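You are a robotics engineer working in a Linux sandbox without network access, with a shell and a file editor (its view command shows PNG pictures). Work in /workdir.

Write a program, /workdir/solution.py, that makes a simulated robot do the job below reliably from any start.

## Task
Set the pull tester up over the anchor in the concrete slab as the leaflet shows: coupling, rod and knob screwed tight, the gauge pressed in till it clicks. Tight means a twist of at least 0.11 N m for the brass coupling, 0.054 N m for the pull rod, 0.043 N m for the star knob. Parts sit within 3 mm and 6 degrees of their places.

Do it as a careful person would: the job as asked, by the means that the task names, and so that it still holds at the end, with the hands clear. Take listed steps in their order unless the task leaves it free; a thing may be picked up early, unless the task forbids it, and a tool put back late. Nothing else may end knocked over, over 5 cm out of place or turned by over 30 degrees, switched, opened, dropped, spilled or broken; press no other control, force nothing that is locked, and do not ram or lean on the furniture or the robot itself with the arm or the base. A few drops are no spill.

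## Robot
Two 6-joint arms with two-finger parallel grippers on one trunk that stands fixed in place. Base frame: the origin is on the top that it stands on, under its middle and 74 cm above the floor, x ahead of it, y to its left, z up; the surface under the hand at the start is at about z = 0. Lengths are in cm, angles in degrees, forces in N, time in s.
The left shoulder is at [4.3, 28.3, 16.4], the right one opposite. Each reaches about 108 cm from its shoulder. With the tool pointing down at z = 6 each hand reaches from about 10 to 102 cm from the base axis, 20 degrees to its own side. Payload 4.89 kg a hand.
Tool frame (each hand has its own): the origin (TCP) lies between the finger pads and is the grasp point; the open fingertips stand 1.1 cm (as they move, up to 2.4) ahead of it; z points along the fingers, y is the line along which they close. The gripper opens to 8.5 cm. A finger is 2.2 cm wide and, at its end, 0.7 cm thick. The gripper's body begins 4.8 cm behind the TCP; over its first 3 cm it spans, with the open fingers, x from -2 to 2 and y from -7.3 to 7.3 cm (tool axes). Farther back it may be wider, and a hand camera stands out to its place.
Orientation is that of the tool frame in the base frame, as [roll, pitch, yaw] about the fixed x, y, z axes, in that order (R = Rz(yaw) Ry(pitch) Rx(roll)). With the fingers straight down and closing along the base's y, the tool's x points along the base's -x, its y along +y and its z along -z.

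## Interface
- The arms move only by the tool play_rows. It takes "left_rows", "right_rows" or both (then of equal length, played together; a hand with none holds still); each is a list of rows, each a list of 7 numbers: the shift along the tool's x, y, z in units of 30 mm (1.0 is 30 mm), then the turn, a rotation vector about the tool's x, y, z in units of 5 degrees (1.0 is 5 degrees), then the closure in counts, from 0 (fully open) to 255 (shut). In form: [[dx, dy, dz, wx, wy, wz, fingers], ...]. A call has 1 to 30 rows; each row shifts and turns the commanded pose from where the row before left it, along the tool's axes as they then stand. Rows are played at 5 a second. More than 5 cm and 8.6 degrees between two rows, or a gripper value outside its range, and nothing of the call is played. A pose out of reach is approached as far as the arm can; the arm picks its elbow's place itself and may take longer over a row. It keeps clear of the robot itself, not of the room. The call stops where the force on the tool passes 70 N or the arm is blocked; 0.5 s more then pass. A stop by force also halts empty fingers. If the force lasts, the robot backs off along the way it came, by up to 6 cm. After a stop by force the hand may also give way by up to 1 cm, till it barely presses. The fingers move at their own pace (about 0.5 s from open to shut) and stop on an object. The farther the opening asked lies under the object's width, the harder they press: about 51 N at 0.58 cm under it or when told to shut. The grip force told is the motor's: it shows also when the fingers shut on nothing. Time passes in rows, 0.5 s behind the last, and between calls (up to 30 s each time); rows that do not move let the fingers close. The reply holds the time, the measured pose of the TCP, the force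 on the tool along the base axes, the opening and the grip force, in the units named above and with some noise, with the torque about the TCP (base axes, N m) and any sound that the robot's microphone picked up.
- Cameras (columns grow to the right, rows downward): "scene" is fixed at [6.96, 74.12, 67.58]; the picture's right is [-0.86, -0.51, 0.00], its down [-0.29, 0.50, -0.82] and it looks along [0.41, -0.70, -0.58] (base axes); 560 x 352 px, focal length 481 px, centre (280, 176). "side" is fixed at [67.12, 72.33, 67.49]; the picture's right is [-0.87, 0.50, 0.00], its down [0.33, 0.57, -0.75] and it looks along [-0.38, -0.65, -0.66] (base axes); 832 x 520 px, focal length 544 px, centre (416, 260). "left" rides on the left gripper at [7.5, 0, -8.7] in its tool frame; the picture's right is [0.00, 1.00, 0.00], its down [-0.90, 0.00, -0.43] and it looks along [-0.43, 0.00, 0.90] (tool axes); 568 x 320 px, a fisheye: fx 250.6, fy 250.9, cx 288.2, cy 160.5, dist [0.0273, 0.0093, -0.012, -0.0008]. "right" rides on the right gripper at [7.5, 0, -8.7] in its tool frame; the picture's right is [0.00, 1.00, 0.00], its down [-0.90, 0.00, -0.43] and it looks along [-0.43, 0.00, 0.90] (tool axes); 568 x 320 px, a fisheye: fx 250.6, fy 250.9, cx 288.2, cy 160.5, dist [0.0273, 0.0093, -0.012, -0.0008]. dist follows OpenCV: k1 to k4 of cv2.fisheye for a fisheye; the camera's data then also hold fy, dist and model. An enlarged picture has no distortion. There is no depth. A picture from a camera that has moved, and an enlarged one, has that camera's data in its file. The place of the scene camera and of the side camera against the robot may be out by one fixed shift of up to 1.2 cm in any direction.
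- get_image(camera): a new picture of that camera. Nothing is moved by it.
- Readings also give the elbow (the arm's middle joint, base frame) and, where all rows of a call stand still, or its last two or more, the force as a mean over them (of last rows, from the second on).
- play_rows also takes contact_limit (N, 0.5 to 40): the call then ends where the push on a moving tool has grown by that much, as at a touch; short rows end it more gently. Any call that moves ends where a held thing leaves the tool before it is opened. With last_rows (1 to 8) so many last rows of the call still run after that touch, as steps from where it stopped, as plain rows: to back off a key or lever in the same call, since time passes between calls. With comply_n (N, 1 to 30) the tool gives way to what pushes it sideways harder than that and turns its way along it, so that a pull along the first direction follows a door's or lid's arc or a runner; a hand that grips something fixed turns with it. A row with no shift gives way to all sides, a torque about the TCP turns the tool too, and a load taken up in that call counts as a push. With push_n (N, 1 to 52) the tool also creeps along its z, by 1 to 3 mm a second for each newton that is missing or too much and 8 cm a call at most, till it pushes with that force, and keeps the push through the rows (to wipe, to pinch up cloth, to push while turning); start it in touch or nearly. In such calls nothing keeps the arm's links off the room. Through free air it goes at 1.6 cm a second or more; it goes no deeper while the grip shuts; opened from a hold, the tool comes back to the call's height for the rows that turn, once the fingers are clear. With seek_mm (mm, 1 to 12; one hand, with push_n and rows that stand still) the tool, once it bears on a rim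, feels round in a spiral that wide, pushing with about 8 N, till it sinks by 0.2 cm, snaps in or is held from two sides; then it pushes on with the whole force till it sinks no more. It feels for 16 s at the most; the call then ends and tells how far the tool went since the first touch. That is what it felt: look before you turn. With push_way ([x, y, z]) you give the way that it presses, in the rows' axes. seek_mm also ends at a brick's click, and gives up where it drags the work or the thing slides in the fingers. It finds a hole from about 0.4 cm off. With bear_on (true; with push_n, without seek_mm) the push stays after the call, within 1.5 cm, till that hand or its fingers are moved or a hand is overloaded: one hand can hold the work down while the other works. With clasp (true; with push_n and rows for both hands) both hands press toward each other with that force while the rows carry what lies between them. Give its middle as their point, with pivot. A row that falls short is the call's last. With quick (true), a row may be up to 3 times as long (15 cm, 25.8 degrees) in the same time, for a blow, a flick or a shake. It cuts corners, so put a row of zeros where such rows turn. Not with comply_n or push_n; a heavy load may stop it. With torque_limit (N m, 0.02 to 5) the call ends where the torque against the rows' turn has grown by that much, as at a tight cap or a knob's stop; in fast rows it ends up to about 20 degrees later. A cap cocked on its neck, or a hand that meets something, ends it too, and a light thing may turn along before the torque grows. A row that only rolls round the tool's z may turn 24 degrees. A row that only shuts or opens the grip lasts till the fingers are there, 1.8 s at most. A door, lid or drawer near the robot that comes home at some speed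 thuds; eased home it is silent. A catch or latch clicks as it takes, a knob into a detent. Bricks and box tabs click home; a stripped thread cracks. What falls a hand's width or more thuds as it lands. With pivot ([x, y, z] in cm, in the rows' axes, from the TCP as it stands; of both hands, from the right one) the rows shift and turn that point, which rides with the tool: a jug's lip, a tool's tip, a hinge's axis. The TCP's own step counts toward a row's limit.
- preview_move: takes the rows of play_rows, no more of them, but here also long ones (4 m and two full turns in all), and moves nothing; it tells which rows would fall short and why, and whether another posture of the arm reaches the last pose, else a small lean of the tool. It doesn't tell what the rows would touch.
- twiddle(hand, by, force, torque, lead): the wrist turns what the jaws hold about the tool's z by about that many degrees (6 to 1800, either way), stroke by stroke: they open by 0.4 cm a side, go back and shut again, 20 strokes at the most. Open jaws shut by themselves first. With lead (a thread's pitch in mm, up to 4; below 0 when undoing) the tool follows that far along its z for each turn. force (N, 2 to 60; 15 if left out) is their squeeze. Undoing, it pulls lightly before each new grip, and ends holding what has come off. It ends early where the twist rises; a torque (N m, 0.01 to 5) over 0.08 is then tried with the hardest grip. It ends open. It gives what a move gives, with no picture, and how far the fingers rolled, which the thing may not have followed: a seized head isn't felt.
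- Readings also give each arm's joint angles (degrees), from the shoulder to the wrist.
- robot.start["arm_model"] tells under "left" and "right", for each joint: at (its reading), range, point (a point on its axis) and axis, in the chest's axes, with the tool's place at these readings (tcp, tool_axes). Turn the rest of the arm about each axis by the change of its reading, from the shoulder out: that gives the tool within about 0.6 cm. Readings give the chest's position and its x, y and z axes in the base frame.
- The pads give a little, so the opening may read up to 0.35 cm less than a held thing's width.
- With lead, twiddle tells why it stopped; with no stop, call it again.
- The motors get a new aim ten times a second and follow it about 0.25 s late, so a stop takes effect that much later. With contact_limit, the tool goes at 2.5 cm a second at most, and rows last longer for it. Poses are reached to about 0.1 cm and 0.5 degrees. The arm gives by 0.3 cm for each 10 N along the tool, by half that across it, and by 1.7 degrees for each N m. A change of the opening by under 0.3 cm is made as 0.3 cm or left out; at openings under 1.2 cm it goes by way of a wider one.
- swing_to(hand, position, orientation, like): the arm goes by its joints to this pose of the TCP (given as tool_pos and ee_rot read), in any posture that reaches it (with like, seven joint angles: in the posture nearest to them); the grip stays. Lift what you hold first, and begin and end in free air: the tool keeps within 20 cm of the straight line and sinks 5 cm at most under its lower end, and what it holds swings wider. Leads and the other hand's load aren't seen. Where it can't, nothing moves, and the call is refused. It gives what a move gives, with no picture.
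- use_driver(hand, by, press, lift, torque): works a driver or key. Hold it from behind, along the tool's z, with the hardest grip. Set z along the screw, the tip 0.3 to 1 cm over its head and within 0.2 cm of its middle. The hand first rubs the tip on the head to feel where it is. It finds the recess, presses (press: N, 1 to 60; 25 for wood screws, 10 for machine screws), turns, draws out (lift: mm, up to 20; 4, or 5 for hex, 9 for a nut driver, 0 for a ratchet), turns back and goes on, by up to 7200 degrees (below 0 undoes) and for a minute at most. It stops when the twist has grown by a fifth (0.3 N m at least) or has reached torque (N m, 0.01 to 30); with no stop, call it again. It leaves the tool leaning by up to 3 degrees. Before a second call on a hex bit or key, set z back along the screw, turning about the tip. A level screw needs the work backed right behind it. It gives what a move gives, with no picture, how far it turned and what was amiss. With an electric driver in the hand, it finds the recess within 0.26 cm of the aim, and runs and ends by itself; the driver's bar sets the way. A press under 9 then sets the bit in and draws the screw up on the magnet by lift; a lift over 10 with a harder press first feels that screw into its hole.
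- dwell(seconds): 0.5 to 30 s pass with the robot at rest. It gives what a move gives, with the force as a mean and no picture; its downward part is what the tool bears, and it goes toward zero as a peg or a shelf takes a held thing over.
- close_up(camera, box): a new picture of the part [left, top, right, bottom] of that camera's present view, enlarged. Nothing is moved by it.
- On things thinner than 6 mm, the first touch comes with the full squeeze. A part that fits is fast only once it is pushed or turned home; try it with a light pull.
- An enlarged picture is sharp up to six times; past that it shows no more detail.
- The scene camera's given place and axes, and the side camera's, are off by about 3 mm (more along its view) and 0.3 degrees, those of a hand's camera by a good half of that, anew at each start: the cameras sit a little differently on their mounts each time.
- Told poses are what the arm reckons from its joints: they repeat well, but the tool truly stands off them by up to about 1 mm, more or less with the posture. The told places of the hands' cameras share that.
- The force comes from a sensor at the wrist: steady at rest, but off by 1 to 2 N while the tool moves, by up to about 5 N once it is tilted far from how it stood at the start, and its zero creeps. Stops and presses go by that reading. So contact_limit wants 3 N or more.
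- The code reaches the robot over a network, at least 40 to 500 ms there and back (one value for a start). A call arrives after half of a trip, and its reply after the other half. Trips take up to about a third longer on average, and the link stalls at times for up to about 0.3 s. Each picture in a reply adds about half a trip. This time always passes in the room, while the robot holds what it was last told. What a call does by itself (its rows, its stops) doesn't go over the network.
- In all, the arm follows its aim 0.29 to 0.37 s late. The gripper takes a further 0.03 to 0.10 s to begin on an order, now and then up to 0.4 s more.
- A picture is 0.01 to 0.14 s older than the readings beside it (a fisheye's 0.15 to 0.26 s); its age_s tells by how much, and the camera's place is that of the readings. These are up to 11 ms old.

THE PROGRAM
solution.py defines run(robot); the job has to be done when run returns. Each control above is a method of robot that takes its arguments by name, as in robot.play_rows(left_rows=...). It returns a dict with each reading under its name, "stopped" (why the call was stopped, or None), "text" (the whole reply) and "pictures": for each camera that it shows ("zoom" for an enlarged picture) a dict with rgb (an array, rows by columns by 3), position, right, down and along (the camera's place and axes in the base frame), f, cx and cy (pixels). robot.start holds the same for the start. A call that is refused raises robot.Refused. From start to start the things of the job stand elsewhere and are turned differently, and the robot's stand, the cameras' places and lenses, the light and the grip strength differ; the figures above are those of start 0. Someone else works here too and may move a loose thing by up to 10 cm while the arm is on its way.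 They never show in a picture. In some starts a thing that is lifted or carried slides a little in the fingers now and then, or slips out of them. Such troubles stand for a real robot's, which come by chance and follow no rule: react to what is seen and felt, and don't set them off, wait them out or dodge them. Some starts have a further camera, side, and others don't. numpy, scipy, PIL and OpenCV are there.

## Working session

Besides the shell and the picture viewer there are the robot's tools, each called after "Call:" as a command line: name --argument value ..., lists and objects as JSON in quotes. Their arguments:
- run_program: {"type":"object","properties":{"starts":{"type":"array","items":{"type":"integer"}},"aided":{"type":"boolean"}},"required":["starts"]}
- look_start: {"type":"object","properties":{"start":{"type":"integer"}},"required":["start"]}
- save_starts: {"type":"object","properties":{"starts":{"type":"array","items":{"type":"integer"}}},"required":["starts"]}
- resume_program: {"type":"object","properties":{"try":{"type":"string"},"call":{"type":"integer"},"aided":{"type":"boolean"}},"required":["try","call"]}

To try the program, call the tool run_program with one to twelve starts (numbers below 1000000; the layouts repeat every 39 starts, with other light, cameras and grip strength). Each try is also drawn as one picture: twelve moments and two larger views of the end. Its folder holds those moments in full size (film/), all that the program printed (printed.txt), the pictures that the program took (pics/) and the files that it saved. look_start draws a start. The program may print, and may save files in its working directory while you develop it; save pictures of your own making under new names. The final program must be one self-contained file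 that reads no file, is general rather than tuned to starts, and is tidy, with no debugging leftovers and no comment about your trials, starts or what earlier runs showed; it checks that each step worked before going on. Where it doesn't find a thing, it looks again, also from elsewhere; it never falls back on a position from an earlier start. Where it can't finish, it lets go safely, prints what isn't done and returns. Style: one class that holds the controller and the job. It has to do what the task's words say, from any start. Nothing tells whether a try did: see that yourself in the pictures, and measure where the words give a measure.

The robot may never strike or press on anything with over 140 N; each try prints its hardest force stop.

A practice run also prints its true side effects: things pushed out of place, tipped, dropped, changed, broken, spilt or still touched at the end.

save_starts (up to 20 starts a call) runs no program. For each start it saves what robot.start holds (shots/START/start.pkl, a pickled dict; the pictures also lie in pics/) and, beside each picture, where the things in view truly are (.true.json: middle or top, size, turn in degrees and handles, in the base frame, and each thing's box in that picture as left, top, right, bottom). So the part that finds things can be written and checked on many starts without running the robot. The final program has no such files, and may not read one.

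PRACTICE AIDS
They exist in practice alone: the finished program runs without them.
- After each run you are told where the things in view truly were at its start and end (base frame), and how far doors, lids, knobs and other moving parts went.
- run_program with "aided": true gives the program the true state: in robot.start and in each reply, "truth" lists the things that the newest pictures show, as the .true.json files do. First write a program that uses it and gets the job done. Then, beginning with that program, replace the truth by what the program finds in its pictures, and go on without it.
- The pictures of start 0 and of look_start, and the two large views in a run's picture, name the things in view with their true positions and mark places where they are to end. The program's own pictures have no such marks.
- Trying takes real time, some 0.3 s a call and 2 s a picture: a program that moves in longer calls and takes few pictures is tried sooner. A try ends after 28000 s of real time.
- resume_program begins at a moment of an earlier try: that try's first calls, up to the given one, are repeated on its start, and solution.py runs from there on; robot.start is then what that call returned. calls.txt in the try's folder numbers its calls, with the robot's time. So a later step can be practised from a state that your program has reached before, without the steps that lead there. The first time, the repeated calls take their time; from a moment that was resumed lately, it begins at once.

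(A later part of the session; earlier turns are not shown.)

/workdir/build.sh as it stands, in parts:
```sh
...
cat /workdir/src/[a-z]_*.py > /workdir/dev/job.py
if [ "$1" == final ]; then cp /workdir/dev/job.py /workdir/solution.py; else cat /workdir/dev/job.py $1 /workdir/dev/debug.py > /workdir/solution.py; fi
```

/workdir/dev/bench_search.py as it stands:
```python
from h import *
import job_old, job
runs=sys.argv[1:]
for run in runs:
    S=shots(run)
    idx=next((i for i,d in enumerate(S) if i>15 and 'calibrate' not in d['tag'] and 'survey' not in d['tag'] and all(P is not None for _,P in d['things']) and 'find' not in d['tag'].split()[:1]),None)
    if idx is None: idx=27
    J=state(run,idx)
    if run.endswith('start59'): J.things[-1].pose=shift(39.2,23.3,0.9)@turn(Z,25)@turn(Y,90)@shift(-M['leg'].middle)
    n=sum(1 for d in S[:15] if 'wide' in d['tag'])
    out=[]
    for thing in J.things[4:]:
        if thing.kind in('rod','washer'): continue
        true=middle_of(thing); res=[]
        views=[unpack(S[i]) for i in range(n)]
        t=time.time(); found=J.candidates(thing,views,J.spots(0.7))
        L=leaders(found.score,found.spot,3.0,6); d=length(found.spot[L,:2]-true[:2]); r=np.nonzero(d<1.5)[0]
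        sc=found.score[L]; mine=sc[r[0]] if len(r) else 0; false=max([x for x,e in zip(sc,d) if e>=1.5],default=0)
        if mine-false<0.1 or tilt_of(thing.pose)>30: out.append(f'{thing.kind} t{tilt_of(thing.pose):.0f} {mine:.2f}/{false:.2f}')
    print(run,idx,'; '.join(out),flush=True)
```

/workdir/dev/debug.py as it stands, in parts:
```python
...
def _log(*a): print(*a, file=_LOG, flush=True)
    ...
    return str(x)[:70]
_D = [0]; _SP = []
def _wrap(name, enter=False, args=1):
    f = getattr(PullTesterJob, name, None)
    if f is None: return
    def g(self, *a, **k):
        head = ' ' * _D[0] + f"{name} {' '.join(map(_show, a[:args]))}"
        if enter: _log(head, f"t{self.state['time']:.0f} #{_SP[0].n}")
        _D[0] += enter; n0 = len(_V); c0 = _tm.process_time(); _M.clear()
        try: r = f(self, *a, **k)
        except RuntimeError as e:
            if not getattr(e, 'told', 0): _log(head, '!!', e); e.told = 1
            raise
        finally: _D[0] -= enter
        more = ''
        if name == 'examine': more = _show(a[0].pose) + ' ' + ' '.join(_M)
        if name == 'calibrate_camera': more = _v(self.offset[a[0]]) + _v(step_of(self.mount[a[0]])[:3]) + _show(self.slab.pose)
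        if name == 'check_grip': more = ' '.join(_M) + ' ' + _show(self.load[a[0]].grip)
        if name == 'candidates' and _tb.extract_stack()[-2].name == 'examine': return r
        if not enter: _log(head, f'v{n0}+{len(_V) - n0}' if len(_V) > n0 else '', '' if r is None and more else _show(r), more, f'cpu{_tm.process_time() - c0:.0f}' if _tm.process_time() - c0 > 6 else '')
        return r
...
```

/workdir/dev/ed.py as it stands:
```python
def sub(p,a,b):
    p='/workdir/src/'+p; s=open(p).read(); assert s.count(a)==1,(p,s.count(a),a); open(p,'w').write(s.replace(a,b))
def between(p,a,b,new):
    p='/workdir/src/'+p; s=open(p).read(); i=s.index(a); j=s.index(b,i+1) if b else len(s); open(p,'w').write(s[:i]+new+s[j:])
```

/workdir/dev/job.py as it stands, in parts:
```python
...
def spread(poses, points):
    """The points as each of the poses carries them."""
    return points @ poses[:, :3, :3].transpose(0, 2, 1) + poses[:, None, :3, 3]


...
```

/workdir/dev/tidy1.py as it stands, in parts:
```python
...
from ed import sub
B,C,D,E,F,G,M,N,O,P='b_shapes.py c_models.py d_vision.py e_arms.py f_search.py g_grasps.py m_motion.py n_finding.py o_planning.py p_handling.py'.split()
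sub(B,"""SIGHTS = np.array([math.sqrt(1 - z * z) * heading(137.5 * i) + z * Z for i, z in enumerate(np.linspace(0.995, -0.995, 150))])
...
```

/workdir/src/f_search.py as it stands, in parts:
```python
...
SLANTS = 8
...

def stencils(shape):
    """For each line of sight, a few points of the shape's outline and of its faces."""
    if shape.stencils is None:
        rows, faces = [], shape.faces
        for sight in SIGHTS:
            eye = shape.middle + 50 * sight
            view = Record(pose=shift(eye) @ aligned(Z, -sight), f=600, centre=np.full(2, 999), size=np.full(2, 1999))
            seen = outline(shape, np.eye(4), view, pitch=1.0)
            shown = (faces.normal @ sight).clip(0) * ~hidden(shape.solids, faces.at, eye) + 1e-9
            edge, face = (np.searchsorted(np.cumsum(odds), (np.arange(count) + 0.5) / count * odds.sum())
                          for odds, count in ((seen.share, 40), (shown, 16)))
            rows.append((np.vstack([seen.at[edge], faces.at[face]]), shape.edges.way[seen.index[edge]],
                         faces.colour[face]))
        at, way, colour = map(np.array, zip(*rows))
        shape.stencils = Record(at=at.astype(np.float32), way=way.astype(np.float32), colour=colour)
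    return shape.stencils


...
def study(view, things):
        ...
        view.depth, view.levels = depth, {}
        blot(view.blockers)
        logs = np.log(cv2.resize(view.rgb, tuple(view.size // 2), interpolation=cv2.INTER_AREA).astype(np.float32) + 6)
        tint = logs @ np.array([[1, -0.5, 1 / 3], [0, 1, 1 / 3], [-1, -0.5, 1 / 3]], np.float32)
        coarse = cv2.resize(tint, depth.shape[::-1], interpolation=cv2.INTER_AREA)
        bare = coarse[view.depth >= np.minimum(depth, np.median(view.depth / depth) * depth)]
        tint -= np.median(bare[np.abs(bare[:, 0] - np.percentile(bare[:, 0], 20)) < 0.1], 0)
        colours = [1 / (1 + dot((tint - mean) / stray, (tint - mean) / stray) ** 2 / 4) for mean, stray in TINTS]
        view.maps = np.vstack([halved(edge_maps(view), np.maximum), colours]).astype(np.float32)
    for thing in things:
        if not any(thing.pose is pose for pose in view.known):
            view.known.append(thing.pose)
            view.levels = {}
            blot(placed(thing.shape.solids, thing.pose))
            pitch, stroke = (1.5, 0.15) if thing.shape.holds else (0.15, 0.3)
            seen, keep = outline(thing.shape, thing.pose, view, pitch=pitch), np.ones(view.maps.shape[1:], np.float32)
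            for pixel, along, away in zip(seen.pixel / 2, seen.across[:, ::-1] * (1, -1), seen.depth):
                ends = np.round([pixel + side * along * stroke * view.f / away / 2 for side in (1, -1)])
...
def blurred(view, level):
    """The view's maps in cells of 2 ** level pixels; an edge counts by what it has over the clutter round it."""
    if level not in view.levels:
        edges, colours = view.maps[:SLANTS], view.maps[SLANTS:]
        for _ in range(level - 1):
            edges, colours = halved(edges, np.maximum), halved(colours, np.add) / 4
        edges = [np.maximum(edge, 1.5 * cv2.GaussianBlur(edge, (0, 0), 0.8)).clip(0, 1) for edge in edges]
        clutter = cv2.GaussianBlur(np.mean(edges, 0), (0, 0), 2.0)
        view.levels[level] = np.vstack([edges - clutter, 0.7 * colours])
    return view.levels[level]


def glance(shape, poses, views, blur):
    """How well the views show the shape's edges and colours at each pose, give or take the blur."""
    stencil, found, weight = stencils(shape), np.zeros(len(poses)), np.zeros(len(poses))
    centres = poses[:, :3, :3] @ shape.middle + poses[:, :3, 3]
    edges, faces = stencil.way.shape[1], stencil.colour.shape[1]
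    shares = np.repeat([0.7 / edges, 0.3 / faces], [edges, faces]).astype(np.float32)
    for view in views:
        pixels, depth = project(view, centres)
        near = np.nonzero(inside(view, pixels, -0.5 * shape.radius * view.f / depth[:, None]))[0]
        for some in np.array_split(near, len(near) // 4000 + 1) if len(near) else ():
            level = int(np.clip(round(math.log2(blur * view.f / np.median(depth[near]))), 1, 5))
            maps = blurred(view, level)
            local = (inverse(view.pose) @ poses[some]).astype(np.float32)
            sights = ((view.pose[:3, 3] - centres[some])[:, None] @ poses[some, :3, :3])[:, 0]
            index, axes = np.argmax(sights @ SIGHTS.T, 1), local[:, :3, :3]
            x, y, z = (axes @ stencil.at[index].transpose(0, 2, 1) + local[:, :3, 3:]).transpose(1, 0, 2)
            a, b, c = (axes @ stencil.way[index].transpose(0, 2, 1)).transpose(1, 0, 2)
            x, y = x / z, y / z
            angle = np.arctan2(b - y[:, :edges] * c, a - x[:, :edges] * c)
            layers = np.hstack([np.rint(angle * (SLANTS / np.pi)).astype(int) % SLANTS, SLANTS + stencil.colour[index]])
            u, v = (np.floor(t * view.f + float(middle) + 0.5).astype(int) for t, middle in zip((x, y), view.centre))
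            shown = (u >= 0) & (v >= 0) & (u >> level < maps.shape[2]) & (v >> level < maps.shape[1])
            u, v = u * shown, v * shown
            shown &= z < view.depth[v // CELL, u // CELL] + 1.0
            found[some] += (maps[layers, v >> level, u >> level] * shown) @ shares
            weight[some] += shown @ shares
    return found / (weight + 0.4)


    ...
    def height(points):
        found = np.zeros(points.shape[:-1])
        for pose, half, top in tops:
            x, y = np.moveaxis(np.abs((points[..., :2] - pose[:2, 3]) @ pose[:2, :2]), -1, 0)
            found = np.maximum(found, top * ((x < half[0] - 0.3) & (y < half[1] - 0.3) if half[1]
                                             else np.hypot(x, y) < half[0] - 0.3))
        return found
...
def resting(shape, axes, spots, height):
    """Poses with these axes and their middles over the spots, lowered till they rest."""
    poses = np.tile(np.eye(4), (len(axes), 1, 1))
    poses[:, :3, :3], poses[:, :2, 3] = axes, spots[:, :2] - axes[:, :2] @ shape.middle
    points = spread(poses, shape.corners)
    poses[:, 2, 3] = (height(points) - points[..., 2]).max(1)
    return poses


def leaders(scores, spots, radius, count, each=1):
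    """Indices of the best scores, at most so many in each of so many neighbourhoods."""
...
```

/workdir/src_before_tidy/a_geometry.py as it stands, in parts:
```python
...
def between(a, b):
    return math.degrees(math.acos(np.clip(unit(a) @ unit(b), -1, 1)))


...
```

Call:
run_program --starts '[30,31,32,33,34,35,36,37,38,517]'

```text
start 30: the program ran to its end; ended at 1141 s after 401 calls; force stops 0; side effects: none; picture: runs/040_start30/film.png
truly, at the start (base frame, cm): tester leg middle [47.5, 27.6, 3.2], turned 178.0 degrees; tester leg middle [45.3, 9.1, 3.2], turned 25.0 degrees; tester leg middle [47.5, 16.1, 3.2], turned 167.0 degrees; tester bridge middle [25.9, 28.9, 2.5], turned 132.0 degrees; load cell middle [13.3, -26.2, 2.8], turned -170.0 degrees; thrust bearing middle [47.3, 3.3, 0.6], turned -70.0 degrees; hardened washer middle [26.0, -34.2, 2.5], turned -83.0 degrees; brass coupling middle [42.4, -12.5, 1.7], turned -172.0 degrees; pull rod middle [31.2, -19.2, 7.1], turned -83.0 degrees; star knob middle [48.1, -31.6, 1.6], turned -179.0 degrees; force gauge middle [47.1, -23.2, 2.0], turned -20.0 degrees; pull tester leaflet middle [61.4, 22.9, 13.3], turned -88.0 degrees; gauge holder middle [24.4, -27.7, 1.4], turned -83.0 degrees; leg and bridge holder middle [30.5, 26.5, 1.5], turned -84.0 degrees
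truly, at the end (base frame, cm): tester leg middle [37.4, 0.5, 10.2], turned 139.0 degrees; tester leg middle [29.3, 5.2, 10.2], turned 1.0 degrees; tester leg middle [29.3, -4.2, 10.2], turned 113.0 degrees; tester bridge middle [31.3, -0.7, 13.5], turned 150.0 degrees; load cell middle [32.0, -2.0, 16.0], turned -89.0 degrees; thrust bearing middle [32.0, 0.5, 18.0], turned -83.0 degrees; hardened washer middle [32.0, 0.5, 18.7], turned -22.0 degrees; brass coupling middle [32.0, 0.5, 8.5], turned 14.0 degrees; pull rod middle [32.0, 0.5, 14.5], turned 128.0 degrees; star knob middle [32.0, 0.5, 20.4], turned 28.0 degrees; force gauge middle [32.1, -6.0, 17.8], turned 28.0 degrees; gauge holder middle [24.4, -27.7, 1.4], turned -83.0 degrees; pull tester leaflet middle [61.4, 22.9, 13.3], turned -88.0 degrees; leg and bridge holder middle [30.5, 26.5, 1.5], turned -84.0 degrees
The pull tester is set up.

start 31: the program ran to its end; ended at 1328 s after 449 calls; force stops 0; side effects: none; picture: runs/040_start31/film.png
truly, at the start (base frame, cm): tester leg middle [42.1, 48.1, 3.2], turned -6.0 degrees; tester leg middle [43.9, -5.2, 3.2], turned -35.0 degrees; tester leg middle [47.2, 20.6, 3.2], turned -164.0 degrees; tester bridge middle [31.4, 28.9, 2.5], turned -32.0 degrees; load cell middle [21.7, -35.2, 1.4], turned 124.0 degrees; thrust bearing middle [47.0, 11.3, 0.6], turned -14.0 degrees; hardened washer middle [31.7, -27.5, 2.5], turned -89.0 degrees; brass coupling middle [49.1, -8.4, 1.7], turned -33.0 degrees; pull rod middle [38.4, -13.1, 7.1], turned -89.0 degrees; star knob middle [16.4, -2.4, 1.6], turned -162.0 degrees; force gauge middle [50.1, -22.2, 2.0], turned 8.0 degrees; pull tester leaflet middle [61.8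, 34.3, 13.3], turned -91.0 degrees; gauge holder middle [30.7, -20.9, 1.4], turned -89.0 degrees; leg and bridge holder middle [33.1, 35.2, 1.5], turned -89.0 degrees
truly, at the end (base frame, cm): tester leg middle [29.3, 5.8, 10.2], turned -19.0 degrees; tester leg middle [37.4, 10.5, 10.2], turned -33.0 degrees; tester leg middle [29.3, 15.2, 10.2], turned -177.0 degrees; tester bridge middle [33.4, 10.5, 13.5], turned -90.0 degrees; load cell middle [32.0, 7.9, 16.0], turned -89.0 degrees; thrust bearing middle [32.0, 10.5, 18.0], turned -22.0 degrees; hardened washer middle [32.0, 10.4, 18.7], turned -35.0 degrees; brass coupling middle [32.0, 10.5, 8.5], turned 160.0 degrees; pull rod middle [32.0, 10.5, 14.5], turned 109.0 degrees; star knob middle [32.0, 10.5, 20.4], turned -31.0 degrees; force gauge middle [32.1, 3.8, 17.7], turned -9.0 degrees; gauge holder middle [30.7, -20.9, 1.4], turned -89.0 degrees; leg and bridge holder middle [33.1, 35.2, 1.5], turned -89.0 degrees
Trying again: the leg did not go into its place.
The pull tester is set up.

start 32: the program did not end by itself; ended at 108 s after 61 calls; force stops 0; side effects: none; picture: runs/040_start32/film.png
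truly, at the start (base frame, cm): tester leg middle [42.2, 14.1, 3.2], turned -1.0 degrees; tester leg middle [43.0, 9.7, 3.2], turned 95.0 degrees; tester leg middle [33.7, 44.2, 3.2], turned -26.0 degrees; tester bridge middle [25.1, 21.6, 2.5], turned 150.0 degrees; load cell middle [44.5, -6.3, 1.4], turned -16.0 degrees; thrust bearing middle [23.2, -15.7, 2.0], turned -49.0 degrees; hardened washer middle [30.2, -31.4, 2.5], turned -85.0 degrees; brass coupling middle [20.4, -34.7, 3.1], turned 99.0 degrees; pull rod middle [36.0, -16.7, 7.1], turned -85.0 degrees; star knob middle [13.8, -14.2, 1.6], turned -78.0 degrees; force gauge middle [11.4, -29.7, 2.0], turned -120.0 degrees; pull tester leaflet middle [56.6, 33.0, 13.3], turned -90.0 degrees; leg and bridge holder middle [33.3, 29.2, 1.5], turned -85.0 degrees; gauge holder middle [28.9, -24.9, 1.4], turned -85.0 degrees
truly, at the end (base frame, cm): tester leg middle [42.2, 14.1, 3.2], turned -1.0 degrees; tester leg middle [43.0, 9.7, 3.2], turned 95.0 degrees; tester leg middle [33.7, 44.2, 3.2], turned -26.0 degrees; tester bridge middle [25.1, 21.6, 2.5], turned 150.0 degrees; load cell middle [44.5, -6.3, 1.4], turned -16.0 degrees; thrust bearing middle [23.2, -15.7, 2.0], turned -49.0 degrees; hardened washer middle [30.2, -31.4, 2.5], turned -85.0 degrees; brass coupling middle [20.4, -34.7, 3.1], turned 99.0 degrees; pull rod middle [36.0, -16.7, 7.1], turned -85.0 degrees; star knob middle [13.8, -14.2, 1.6], turned -78.0 degrees; force gauge middle [11.4, -29.7, 2.0], turned -120.0 degrees; leg and bridge holder middle [33.3, 29.2, 1.5], turned -85.0 degrees; gauge holder middle [28.9, -24.9, 1.4], turned -85.0 degrees

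start 33: the program ran to its end; ended at 1340 s after 501 calls; force stops 0; side effects: none; picture: runs/040_start33/film.png
truly, at the start (base frame, cm): tester leg middle [30.0, 38.5, 3.2], turned -75.0 degrees; tester leg middle [34.7, 13.7, 3.2], turned 24.0 degrees; tester leg middle [16.3, 8.3, 3.2], turned -108.0 degrees; tester bridge middle [9.1, 24.8, 2.5], turned 22.0 degrees; load cell middle [43.4, -20.9, 1.4], turned 7.0 degrees; thrust bearing middle [9.1, -14.8, 0.6], turned -83.0 degrees; hardened washer middle [27.3, -41.6, 2.5], turned -86.0 degrees; brass coupling middle [28.9, -30.2, 3.1], turned 99.0 degrees; pull rod middle [33.5, -27.0, 7.1], turned -86.0 degrees; star knob middle [21.2, -49.1, 1.6], turned 29.0 degrees; force gauge middle [39.5, -35.1, 2.0], turned -48.0 degrees; pull tester leaflet middle [50.8, 9.9, 13.3], turned -88.0 degrees; gauge holder middle [26.1, -35.1, 1.4], turned -86.0 degrees
truly, at the end (base frame, cm): tester leg middle [24.3, -9.2, 10.2], turned -171.0 degrees; tester leg middle [24.3, 0.2, 10.2], turned 47.0 degrees; tester leg middle [32.4, -4.5, 10.2], turned -134.0 degrees; tester bridge middle [26.3, -3.3, 13.5], turned 30.0 degrees; load cell middle [27.1, -7.0, 16.0], turned -89.0 degrees; thrust bearing middle [27.0, -4.5, 18.0], turned -92.0 degrees; hardened washer middle [27.0, -4.5, 18.7], turned -25.0 degrees; brass coupling middle [27.0, -4.5, 8.5], turned -36.0 degrees; pull rod middle [27.0, -4.5, 14.5], turned 136.0 degrees; star knob middle [27.0, -4.5, 20.4], turned -30.0 degrees; force gauge middle [27.2, -11.1, 17.7], turned 17.0 degrees; gauge holder middle [26.1, -35.1, 1.4], turned -86.0 degrees; pull tester leaflet middle [50.8, 9.9, 13.3], turned -88.0 degrees
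Trying again: the gauge did not come up.
The pull tester is set up.

start 34: the program did not end by itself; ended at 109 s after 61 calls; force stops 0; side effects: none; picture: runs/040_start34/film.png
truly, at the start (base frame, cm): tester leg middle [40.6, -2.5, 3.2], turned -167.0 degrees; tester leg middle [39.2, 33.9, 3.2], turned -84.0 degrees; tester leg middle [49.1, -2.3, 3.2], turned -124.0 degrees; tester bridge middle [12.0, 22.2, 2.5], turned -110.0 degrees; load cell middle [22.3, -19.9, 2.0], turned -68.0 degrees; thrust bearing middle [12.9, -5.2, 0.6], turned 89.0 degrees; hardened washer middle [28.3, -37.6, 2.5], turned -90.0 degrees; brass coupling middle [32.7, -43.5, 1.7], turned 0.0 degrees; pull rod middle [35.3, -23.4, 7.1], turned -90.0 degrees; star knob middle [13.1, -12.9, 1.6], turned -58.0 degrees; force gauge middle [40.6, -39.8, 2.0], turned -94.0 degrees; gauge holder middle [27.5, -31.0, 1.4], turned -90.0 degrees
truly, at the end (base frame, cm): tester leg middle [40.6, -2.5, 3.2], turned -167.0 degrees; tester leg middle [39.2, 33.9, 3.2], turned -84.0 degrees; tester leg middle [49.1, -2.3, 3.2], turned -124.0 degrees; tester bridge middle [12.0, 22.2, 2.5], turned -110.0 degrees; load cell middle [22.3, -19.9, 2.0], turned -68.0 degrees; thrust bearing middle [12.9, -5.2, 0.6], turned 89.0 degrees; hardened washer middle [28.3, -37.6, 2.5], turned -90.0 degrees; brass coupling middle [32.7, -43.5, 1.7], turned 0.0 degrees; pull rod middle [35.3, -23.4, 7.1], turned -90.0 degrees; star knob middle [13.1, -12.9, 1.6], turned -58.0 degrees; force gauge middle [40.6, -39.8, 2.0], turned -94.0 degrees; leg and bridge holder middle [17.0, 21.9, 1.5], turned -121.0 degrees; gauge holder middle [27.5, -31.0, 1.4], turned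 -90.0 degrees

start 35: the program ran to its end; ended at 1174 s after 400 calls; force stops 0; side effects: none; picture: runs/040_start35/film.png
truly, at the start (base frame, cm): tester leg middle [45.5, 37.0, 3.2], turned 154.0 degrees; tester leg middle [43.3, 7.4, 3.2], turned -105.0 degrees; tester leg middle [40.3, -10.0, 3.2], turned -147.0 degrees; tester bridge middle [20.5, 16.8, 2.2], turned -20.0 degrees; load cell middle [50.8, -18.6, 1.4], turned 19.0 degrees; thrust bearing middle [8.0, -5.2, 0.6], turned -41.0 degrees; hardened washer middle [33.3, -32.6, 2.5], turned -90.0 degrees; brass coupling middle [17.8, -27.7, 1.7], turned 174.0 degrees; pull rod middle [40.3, -18.4, 7.1], turned -90.0 degrees; star knob middle [33.8, -38.9, 1.6], turned 180.0 degrees; force gauge middle [17.4, -6.9, 2.0], turned 150.0 degrees; pull tester leaflet middle [60.5, 28.0, 13.3], turned -87.0 degrees; gauge holder middle [32.5, -26.0, 1.4], turned -90.0 degrees; leg and bridge holder middle [25.1, 24.9, 1.5], turned -113.0 degrees
truly, at the end (base frame, cm): tester leg middle [29.3, -4.2, 10.2], turned 68.0 degrees; tester leg middle [37.4, 0.5, 10.2], turned -65.0 degrees; tester leg middle [29.3, 5.2, 10.2], turned -162.0 degrees; tester bridge middle [31.3, 1.7, 13.5], turned 30.0 degrees; load cell middle [32.0, -2.0, 16.0], turned -90.0 degrees; hardened washer middle [32.0, 0.5, 18.7], turned -39.0 degrees; brass coupling middle [32.0, 0.5, 8.5], turned 14.0 degrees; pull rod middle [32.0, 0.5, 14.5], turned 117.0 degrees; star knob middle [32.0, 0.5, 20.4], turned 28.0 degrees; force gauge middle [32.0, -6.1, 17.8], turned 157.0 degrees; gauge holder middle [32.5, -26.0, 1.4], turned -90.0 degrees; leg and bridge holder middle [25.1, 24.9,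 1.5], turned -113.0 degrees; pull tester leaflet middle [60.5, 28.0, 13.3], turned -87.0 degrees
The pull tester is set up.

start 36: the program ran to its end; ended at 1304 s after 449 calls; force stops 0; side effects: none; picture: runs/040_start36/film.png
truly, at the start (base frame, cm): tester leg middle [38.7, 35.1, 3.2], turned 154.0 degrees; tester leg middle [46.7, -8.1, 3.2], turned -173.0 degrees; tester leg middle [44.3, -14.4, 3.2], turned 48.0 degrees; tester bridge middle [15.7, 14.2, 1.9], turned 113.0 degrees; load cell middle [34.6, -26.0, 2.8], turned -85.0 degrees; thrust bearing middle [33.4, -52.0, 0.6], turned 4.0 degrees; hardened washer middle [40.5, -41.8, 2.5], turned -105.0 degrees; brass coupling middle [36.1, -36.1, 3.1], turned 97.0 degrees; pull rod middle [50.9, -29.9, 7.1], turned -105.0 degrees; star knob middle [41.6, -49.7, 1.6], turned 62.0 degrees; force gauge middle [27.4, -38.2, 2.0], turned -168.0 degrees; gauge holder middle [41.4, -35.2, 1.4], turned -105.0 degrees; pull tester leaflet middle [59.8, 23.0, 13.3], turned -96.0 degrees; leg and bridge holder middle [28.5, 18.8, 1.5], turned -81.0 degrees
truly, at the end (base frame, cm): tester leg middle [29.3, -9.2, 10.2], turned 67.0 degrees; tester leg middle [29.3, 0.2, 10.2], turned -131.0 degrees; tester leg middle [37.4, -4.5, 10.2], turned 74.0 degrees; tester bridge middle [31.3, -5.7, 13.5], turned 150.0 degrees; load cell middle [32.0, -7.0, 16.0], turned -90.0 degrees; thrust bearing middle [32.0, -4.5, 18.0], turned 97.0 degrees; hardened washer middle [32.0, -4.5, 18.7], turned -41.0 degrees; brass coupling middle [32.0, -4.5, 8.5], turned -18.0 degrees; pull rod middle [32.0, -4.5, 14.5], turned 129.0 degrees; star knob middle [32.0, -4.5, 20.4], turned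 30.0 degrees; force gauge middle [32.1, -11.0, 17.8], turned -163.0 degrees; gauge holder middle [41.4, -35.2, 1.4], turned -105.0 degrees; leg and bridge holder middle [28.5, 18.8, 1.5], turned -81.0 degrees
Trying again: the gauge did not come up.
The pull tester is set up.

start 37: the program ran to its end; ended at 1274 s after 436 calls; force stops 0; side effects: none; picture: runs/040_start37/film.png
truly, at the start (base frame, cm): tester leg middle [38.5, 27.4, 3.2], turned 34.0 degrees; tester leg middle [40.5, -0.3, 3.2], turned 7.0 degrees; tester leg middle [9.2, -5.4, 3.2], turned 35.0 degrees; tester bridge middle [14.0, 12.7, 2.5], turned -149.0 degrees; load cell middle [44.2, -11.7, 1.4], turned 115.0 degrees; thrust bearing middle [12.7, -11.5, 0.6], turned 67.0 degrees; hardened washer middle [27.8, -36.4, 2.5], turned -91.0 degrees; brass coupling middle [12.6, -23.9, 1.7], turned 54.0 degrees; pull rod middle [35.1, -22.3, 7.1], turned -91.0 degrees; star knob middle [24.3, -23.4, 3.0], turned -85.0 degrees; force gauge middle [42.7, -37.6, 2.0], turned -135.0 degrees; pull tester leaflet middle [56.1, 22.3, 13.3], turned -87.0 degrees
truly, at the end (base frame, cm): tester leg middle [24.3, -9.2, 10.2], turned -38.0 degrees; tester leg middle [24.3, 0.2, 10.2], turned 32.0 degrees; tester leg middle [32.4, -4.5, 10.2], turned -19.0 degrees; tester bridge middle [26.3, -5.6, 13.5], turned 150.0 degrees; load cell middle [26.9, -7.0, 16.0], turned -90.0 degrees; thrust bearing middle [26.9, -4.5, 18.0], turned 91.0 degrees; hardened washer middle [27.0, -4.6, 18.7], turned -26.0 degrees; brass coupling middle [27.0, -4.5, 8.5], turned -92.0 degrees; pull rod middle [27.0, -4.5, 14.5], turned 124.0 degrees; star knob middle [27.0, -4.5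, 20.4], turned 88.0 degrees; force gauge middle [26.9, -11.1, 17.7], turned -83.0 degrees; gauge holder middle [27.2, -29.7, 1.4], turned -91.0 degrees; pull tester leaflet middle [56.1, 22.3, 13.3], turned -87.0 degrees
The pull tester is set up.

start 38: the program ran to its end; ended at 1246 s after 412 calls; force stops 0; side effects: none; picture: runs/040_start38/film.png
truly, at the start (base frame, cm): tester leg middle [47.8, 26.7, 3.2], turned 139.0 degrees; tester leg middle [25.9, 16.0, 3.2], turned 133.0 degrees; tester leg middle [44.8, 15.7, 3.2], turned 56.0 degrees; tester bridge middle [25.9, 35.4, 2.5], turned 105.0 degrees; load cell middle [29.9, -9.5, 1.9], turned 164.0 degrees; thrust bearing middle [15.8, -4.2, 0.6], turned -2.0 degrees; hardened washer middle [35.4, -28.6, 2.5], turned -89.0 degrees; brass coupling middle [45.5, -5.6, 1.7], turned -15.0 degrees; pull rod middle [42.2, -14.3, 7.1], turned -89.0 degrees; star knob middle [26.3, -25.8, 3.0], turned -146.0 degrees; force gauge middle [49.9, -19.0, 2.0], turned 49.0 degrees; pull tester leaflet middle [61.0, 33.7, 13.3], turned -89.0 degrees; gauge holder middle [34.5, -22.0, 1.4], turned -89.0 degrees; leg and bridge holder middle [30.7, 31.2, 1.5], turned -85.0 degrees
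truly, at the end (base frame, cm): tester leg middle [37.4, 5.5, 10.2], turned 118.0 degrees; tester leg middle [29.3, 0.8, 10.2], turned 143.0 degrees; tester leg middle [29.3, 10.2, 10.2], turned 47.0 degrees; tester bridge middle [31.3, 6.6, 13.5], turned 30.0 degrees; load cell middle [32.0, 2.9, 16.0], turned -90.0 degrees; thrust bearing middle [32.0, 5.5, 18.0], turned -3.0 degrees; hardened washer middle [32.0, 5.4, 18.7], turned -47.0 degrees; brass coupling middle [32.0, 5.5, 8.5], turned -180.0 degrees; pull rod middle [32.0, 5.5, 14.5], turned 122.0 degrees; star knob middle [32.0, 5.5, 20.4], turned 30.0 degrees; force gauge middle [32.0, -1.2, 17.7], turned 87.0 degrees; leg and bridge holder middle [30.7, 31.2, 1.5], turned -85.0 degrees; gauge holder middle [34.5, -22.0, 1.4], turned -89.0 degrees; pull tester leaflet middle [61.0, 33.7, 13.3], turned -89.0 degrees
Trying again: the bearing did not come up.
The pull tester is set up.

start 517: the program ran to its end; ended at 1959 s after 564 calls; force stops 0; side effects: none; picture: runs/040_start517/film.png
truly, at the start (base frame, cm): tester leg middle [24.7, 14.0, 3.2], turned -30.0 degrees; tester leg middle [35.8, 38.4, 3.2], turned 106.0 degrees; tester leg middle [34.4, 32.8, 3.2], turned -175.0 degrees; tester bridge middle [7.2, 20.1, 1.8], turned 49.0 degrees; load cell middle [26.8, -43.7, 2.8], turned -73.0 degrees; thrust bearing middle [38.0, -7.5, 0.6], turned -75.0 degrees; hardened washer middle [34.4, -34.9, 2.5], turned -67.0 degrees; brass coupling middle [26.7, -15.2, 1.4], turned -179.0 degrees; pull rod middle [35.2, -19.1, 7.1], turned -67.0 degrees; star knob middle [7.4, -18.9, 1.6], turned -84.0 degrees; force gauge middle [8.4, -7.8, 2.0], turned 12.0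 degrees; pull tester leaflet middle [49.4, 22.3, 13.3], turned -92.0 degrees; gauge holder middle [31.0, -29.2, 1.4], turned -67.0 degrees; leg and bridge holder middle [21.1, 25.7, 1.5], turned -95.0 degrees
truly, at the end (base frame, cm): tester leg middle [27.4, 0.5, 10.2], turned -51.0 degrees; tester leg middle [19.3, -4.2, 10.2], turned 4.0 degrees; tester leg middle [19.3, 5.2, 10.2], turned 133.0 degrees; tester bridge middle [21.4, 1.7, 13.5], turned 30.0 degrees; load cell middle [22.0, -2.0, 16.0], turned -89.0 degrees; thrust bearing middle [22.0, 0.5, 18.0], turned -64.0 degrees; hardened washer middle [22.0, 0.5, 18.7], turned -24.0 degrees; brass coupling middle [22.0, 0.5, 8.5], turned -56.0 degrees; pull rod middle [22.0, 0.5, 14.5], turned 151.0 degrees; star knob middle [22.0, 0.5, 20.4], turned 116.0 degrees; force gauge middle [22.1, -6.0, 17.7], turned 179.0 degrees; leg and bridge holder middle [21.1, 25.7, 1.5], turned -95.0 degrees; gauge holder middle [31.0, -29.2, 1.4], turned -67.0 degrees; pull tester leaflet middle [49.4, 22.3, 13.3], turned -92.0 degrees
Trying again: the fingers missed the gauge.
Trying again: the gauge slipped out of the fingers.
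Trying again: the gauge did not come up.
The pull tester is set up.
```

```bash
cd /workdir; for s in 32 34; do echo == $s; ls -la runs/040_start$s runs/040_start$s/pics | head -24; cat runs/040_start$s/printed.txt | tail -20; tail -6 runs/040_start$s/calls.txt | cut -c1-220; done; echo; sed -n 55,70p runs/040_start33/calls.txt | cut -c1-160; free -m; cmp solution.py dev/final_v2.py && echo same
```

```text
== 32
runs/040_start32:
total 1684
drwxr-xr-x   4 agent agent    4096 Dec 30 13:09 .
drwxr-xr-x 152 agent agent    4096 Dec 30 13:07 ..
-rw-r--r--   1 agent agent    1177 Jan  1  1970 calls.txt
drwxr-xr-x   2 agent agent    4096 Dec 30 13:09 film
-rw-r--r--   1 agent agent 1587922 Jan  1  1970 film.png
drwxr-xr-x   2 agent agent    4096 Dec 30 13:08 pics
-rw-r--r--   1 agent agent       0 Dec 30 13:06 printed.txt
-rw-r--r--   1 agent agent  110777 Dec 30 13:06 solution.py

runs/040_start32/pics:
total 12308
drwxr-xr-x 2 agent agent   4096 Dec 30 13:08 .
drwxr-xr-x 4 agent agent   4096 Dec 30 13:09 ..
-rw-r--r-- 1 agent agent    266 Jan  1  1970 000_left.json
-rw-r--r-- 1 agent agent 267631 Jan  1  1970 000_left.png
-rw-r--r-- 1 agent agent    266 Jan  1  1970 000_right.json
-rw-r--r-- 1 agent agent 232042 Jan  1  1970 000_right.png
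-rw-r--r-- 1 agent agent    195 Jan  1  1970 000_scene.json
-rw-r--r-- 1 agent agent 296000 Jan  1  1970 000_scene.png
-rw-r--r-- 1 agent agent    197 Jan  1  1970 000_side.json
-rw-r--r-- 1 agent agent 505460 Jan  1  1970 000_side.png
-rw-r--r-- 1 agent agent    191 Jan  1  1970 004_zoom.json
56 95.3 s close_up
57 98.1 s play_rows
58 98.2 s close_up
59 105.0 s play_rows
60 107.8 s play_rows
61 107.9 s close_up
== 34
runs/040_start34:
total 1732
drwxr-xr-x   4 agent agent    4096 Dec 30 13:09 .
drwxr-xr-x 152 agent agent    4096 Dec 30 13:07 ..
-rw-r--r--   1 agent agent    1179 Jan  1  1970 calls.txt
drwxr-xr-x   2 agent agent    4096 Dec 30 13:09 film
-rw-r--r--   1 agent agent 1634489 Jan  1  1970 film.png
drwxr-xr-x   2 agent agent    4096 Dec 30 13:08 pics
-rw-r--r--   1 agent agent       0 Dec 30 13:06 printed.txt
-rw-r--r--   1 agent agent  110777 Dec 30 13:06 solution.py

runs/040_start34/pics:
total 11980
drwxr-xr-x 2 agent agent   4096 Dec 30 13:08 .
drwxr-xr-x 4 agent agent   4096 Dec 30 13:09 ..
-rw-r--r-- 1 agent agent    264 Jan  1  1970 000_left.json
-rw-r--r-- 1 agent agent 224328 Jan  1  1970 000_left.png
-rw-r--r-- 1 agent agent    270 Jan  1  1970 000_right.json
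-rw-r--r-- 1 agent agent 284447 Jan  1  1970 000_right.png
-rw-r--r-- 1 agent agent    196 Jan  1  1970 000_scene.json
-rw-r--r-- 1 agent agent 287221 Jan  1  1970 000_scene.png
-rw-r--r-- 1 agent agent    197 Jan  1  1970 000_side.json
-rw-r--r-- 1 agent agent 525508 Jan  1  1970 000_side.png
-rw-r--r-- 1 agent agent    194 Jan  1  1970 004_zoom.json
56 96.8 s close_up
57 99.2 s play_rows
58 99.3 s close_up
59 106.3 s play_rows
60 108.8 s play_rows
61 108.8 s close_up

55 97.5 s play_rows
56 97.6 s close_up
57 100.3 s play_rows
58 100.3 s close_up
59 104.2 s play_rows
60 110.9 s play_rows
61 113.4 s play_rows
62 113.5 s close_up
63 146.2 s play_rows
64 146.3 s close_up
65 151.0 s play_rows
66 151.1 s close_up
67 154.2 s play_rows
68 154.2 s close_up
69 157.1 s play_rows
70 157.2 s close_up
               total        used        free      shared  buff/cache   available
Mem:            3984         303        3744          13         121        3681
Swap:              0           0           0
same
```

View /workdir/runs/040_start32/film.png

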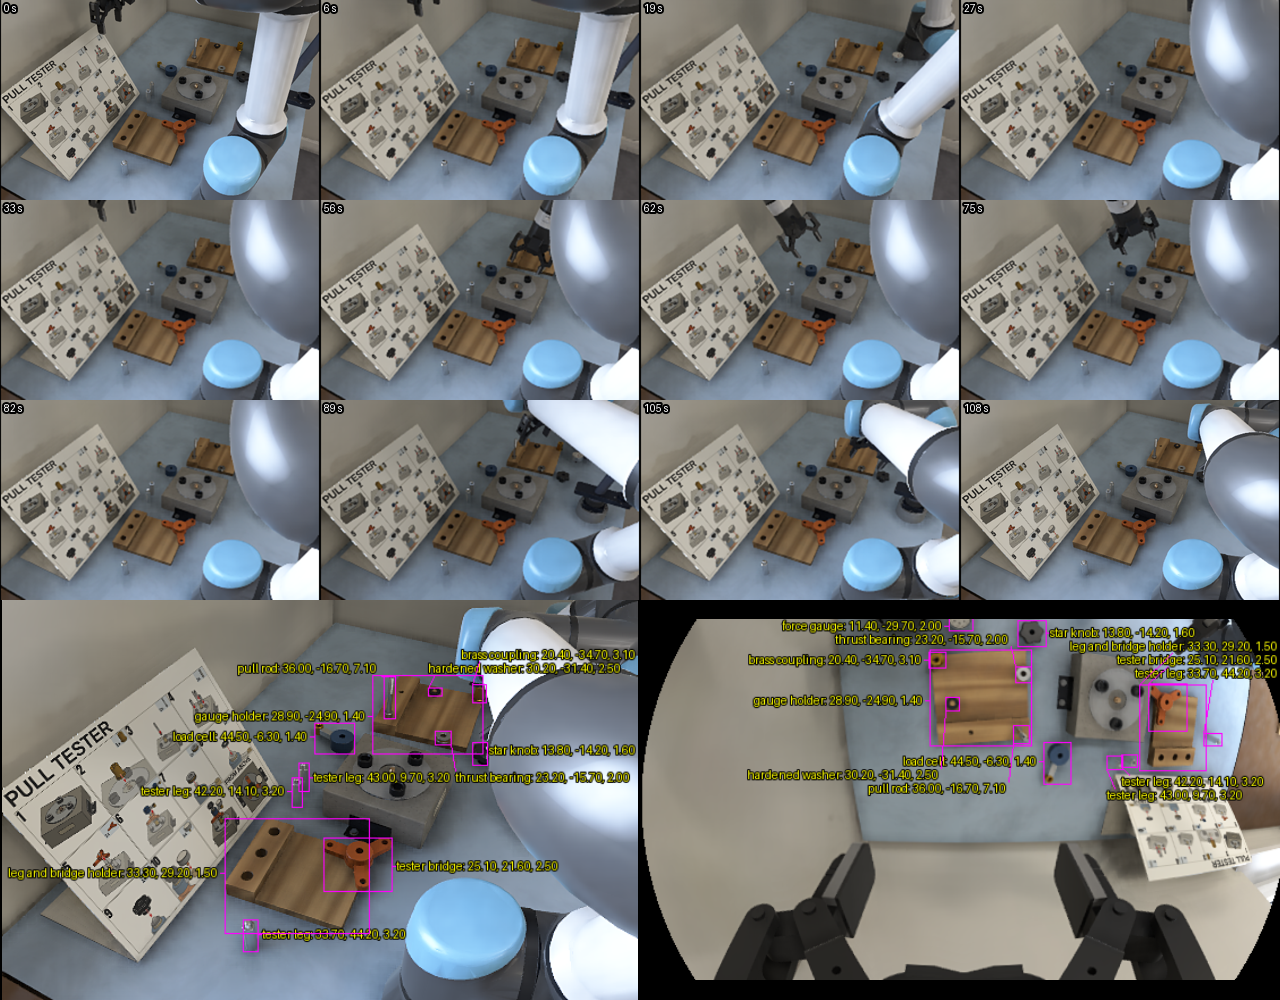

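```bash
cd /workdir && grep -l "Traceback" runs/*/printed.txt | head; for f in $(grep -l Traceback runs/*/printed.txt | head -4); do tail -1 $f | cut -c1-150; done; uptime; grep -n "def spread" -A4 src/a_geometry.py
python - <<'E'
import sys; sys.path.insert(0,'dev')
from ed import *
between('f_search.py',"    points = spread(poses, shape.corners)\n","    return poses\n\n\ndef leaders",
'''    for some in batches(poses):
        points = spread(some, shape.corners)
        some[:, 2, 3] = (height(points) - points[..., 2]).max(1)
''')
sub('f_search.py',"        for some in np.array_split(near, len(near) // 4000 + 1) if len(near) else ():\n","        for some in batches(near):\n")
sub('f_search.py',"def stencils(shape):\n",'''def batches(rows, size=3000):
    """The rows in slices, which keeps the memory that a step needs small."""
    return [rows[first:first + size] for first in range(0, len(rows), size)]


def stencils(shape):
''')
sub('f_search.py',"colours]).astype(np.float32)\n","colours]).astype(np.float16)\n")
sub('f_search.py',"        edges, colours = view.maps[:SLANTS], view.maps[SLANTS:]\n","        edges, colours = np.split(view.maps.astype(np.float32), [SLANTS])\n")
sub('f_search.py',"np.vstack([edges - clutter, 0.7 * colours])\n","np.vstack([edges - clutter, 0.7 * colours]).astype(np.float16)\n")
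s=open('dev/debug.py').read()
if '_rss' not in s:
    s=s.replace("_D = [0]; _SP = []\n","_D = [0]; _SP = []\nimport resource as _rs\ndef _rss(): return _rs.getrusage(_rs.RUSAGE_SELF).ru_maxrss // 1024\n_PK = [0]\n")
    s=s.replace("        more = ''\n","        more = ''\n        if _rss() > _PK[0] + 25: _PK[0] = _rss(); _log('MEM', name, _PK[0])\n",1)
    open('dev/debug.py','w').write(s)
E
./build.sh; python dev/mem.py
```

```text
runs/010_start3/printed.txt
runs/015_start8/printed.txt
runs/019_start3/printed.txt
runs/029_start44/printed.txt
RuntimeError: the right arm has no free way
RuntimeError: the rod was not found
RuntimeError: the right arm did not get where it was sent
ValueError: Unknown format code 'g' for object of type 'str'
 13:54:38 up 18:25,  0 users,  load average: 0.73, 0.26, 0.34
imported 99
job 138
views 187 [568 568]
bridge 46 corners; kept 83 peak 113 rss 296 maxrss 295 14.0
cell 64 corners; kept 47 peak 74 rss 301 maxrss 301 9.5
knob 59 corners; kept 2 peak 40 rss 302 maxrss 318 6.8
gauge 78 corners; kept 0 peak 39 rss 295 maxrss 334 7.1
coupling 56 corners; kept 0 peak 39 rss 304 maxrss 334 6.0
bearing 48 corners; kept 0 peak 39 rss 302 maxrss 334 5.7
leg 47 corners; kept 0 peak 39 rss 303 maxrss 334 6.1
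leg 47 corners; kept 0 peak 38 rss 302 maxrss 334 5.5
leg 47 corners; kept 0 peak 38 rss 301 maxrss 334 5.4
```

```bash
cd /workdir && export OMP_NUM_THREADS=1 OPENBLAS_NUM_THREADS=1
(timeout 500 python dev/bench_search.py 038_start59 038_start50 035_start23 > /tmp/b1.txt 2>&1 &  timeout 500 python dev/bench_search.py 038_start64 038_start65 031_start92 > /tmp/b2.txt 2>&1; wait); cat /tmp/b1.txt /tmp/b2.txt
```

```text
038_start59 27 gauge t91 0.40/0.23; leg t0 0.41/0.32; leg t90 0.47/0.27
038_start50 35 gauge t180 0.38/0.23; leg t0 0.36/0.26; leg t0 0.36/0.27; leg t0 0.37/0.31
035_start23 29 gauge t178 0.40/0.24; coupling t100 0.41/0.26; leg t0 0.33/0.27
038_start64 33 leg t0 0.33/0.25; leg t0 0.33/0.31; leg t0 0.34/0.26
038_start65 31 leg t0 0.37/0.28; leg t0 0.29/0.28
031_start92 33 coupling t93 0.41/0.14; leg t0 0.35/0.25
```

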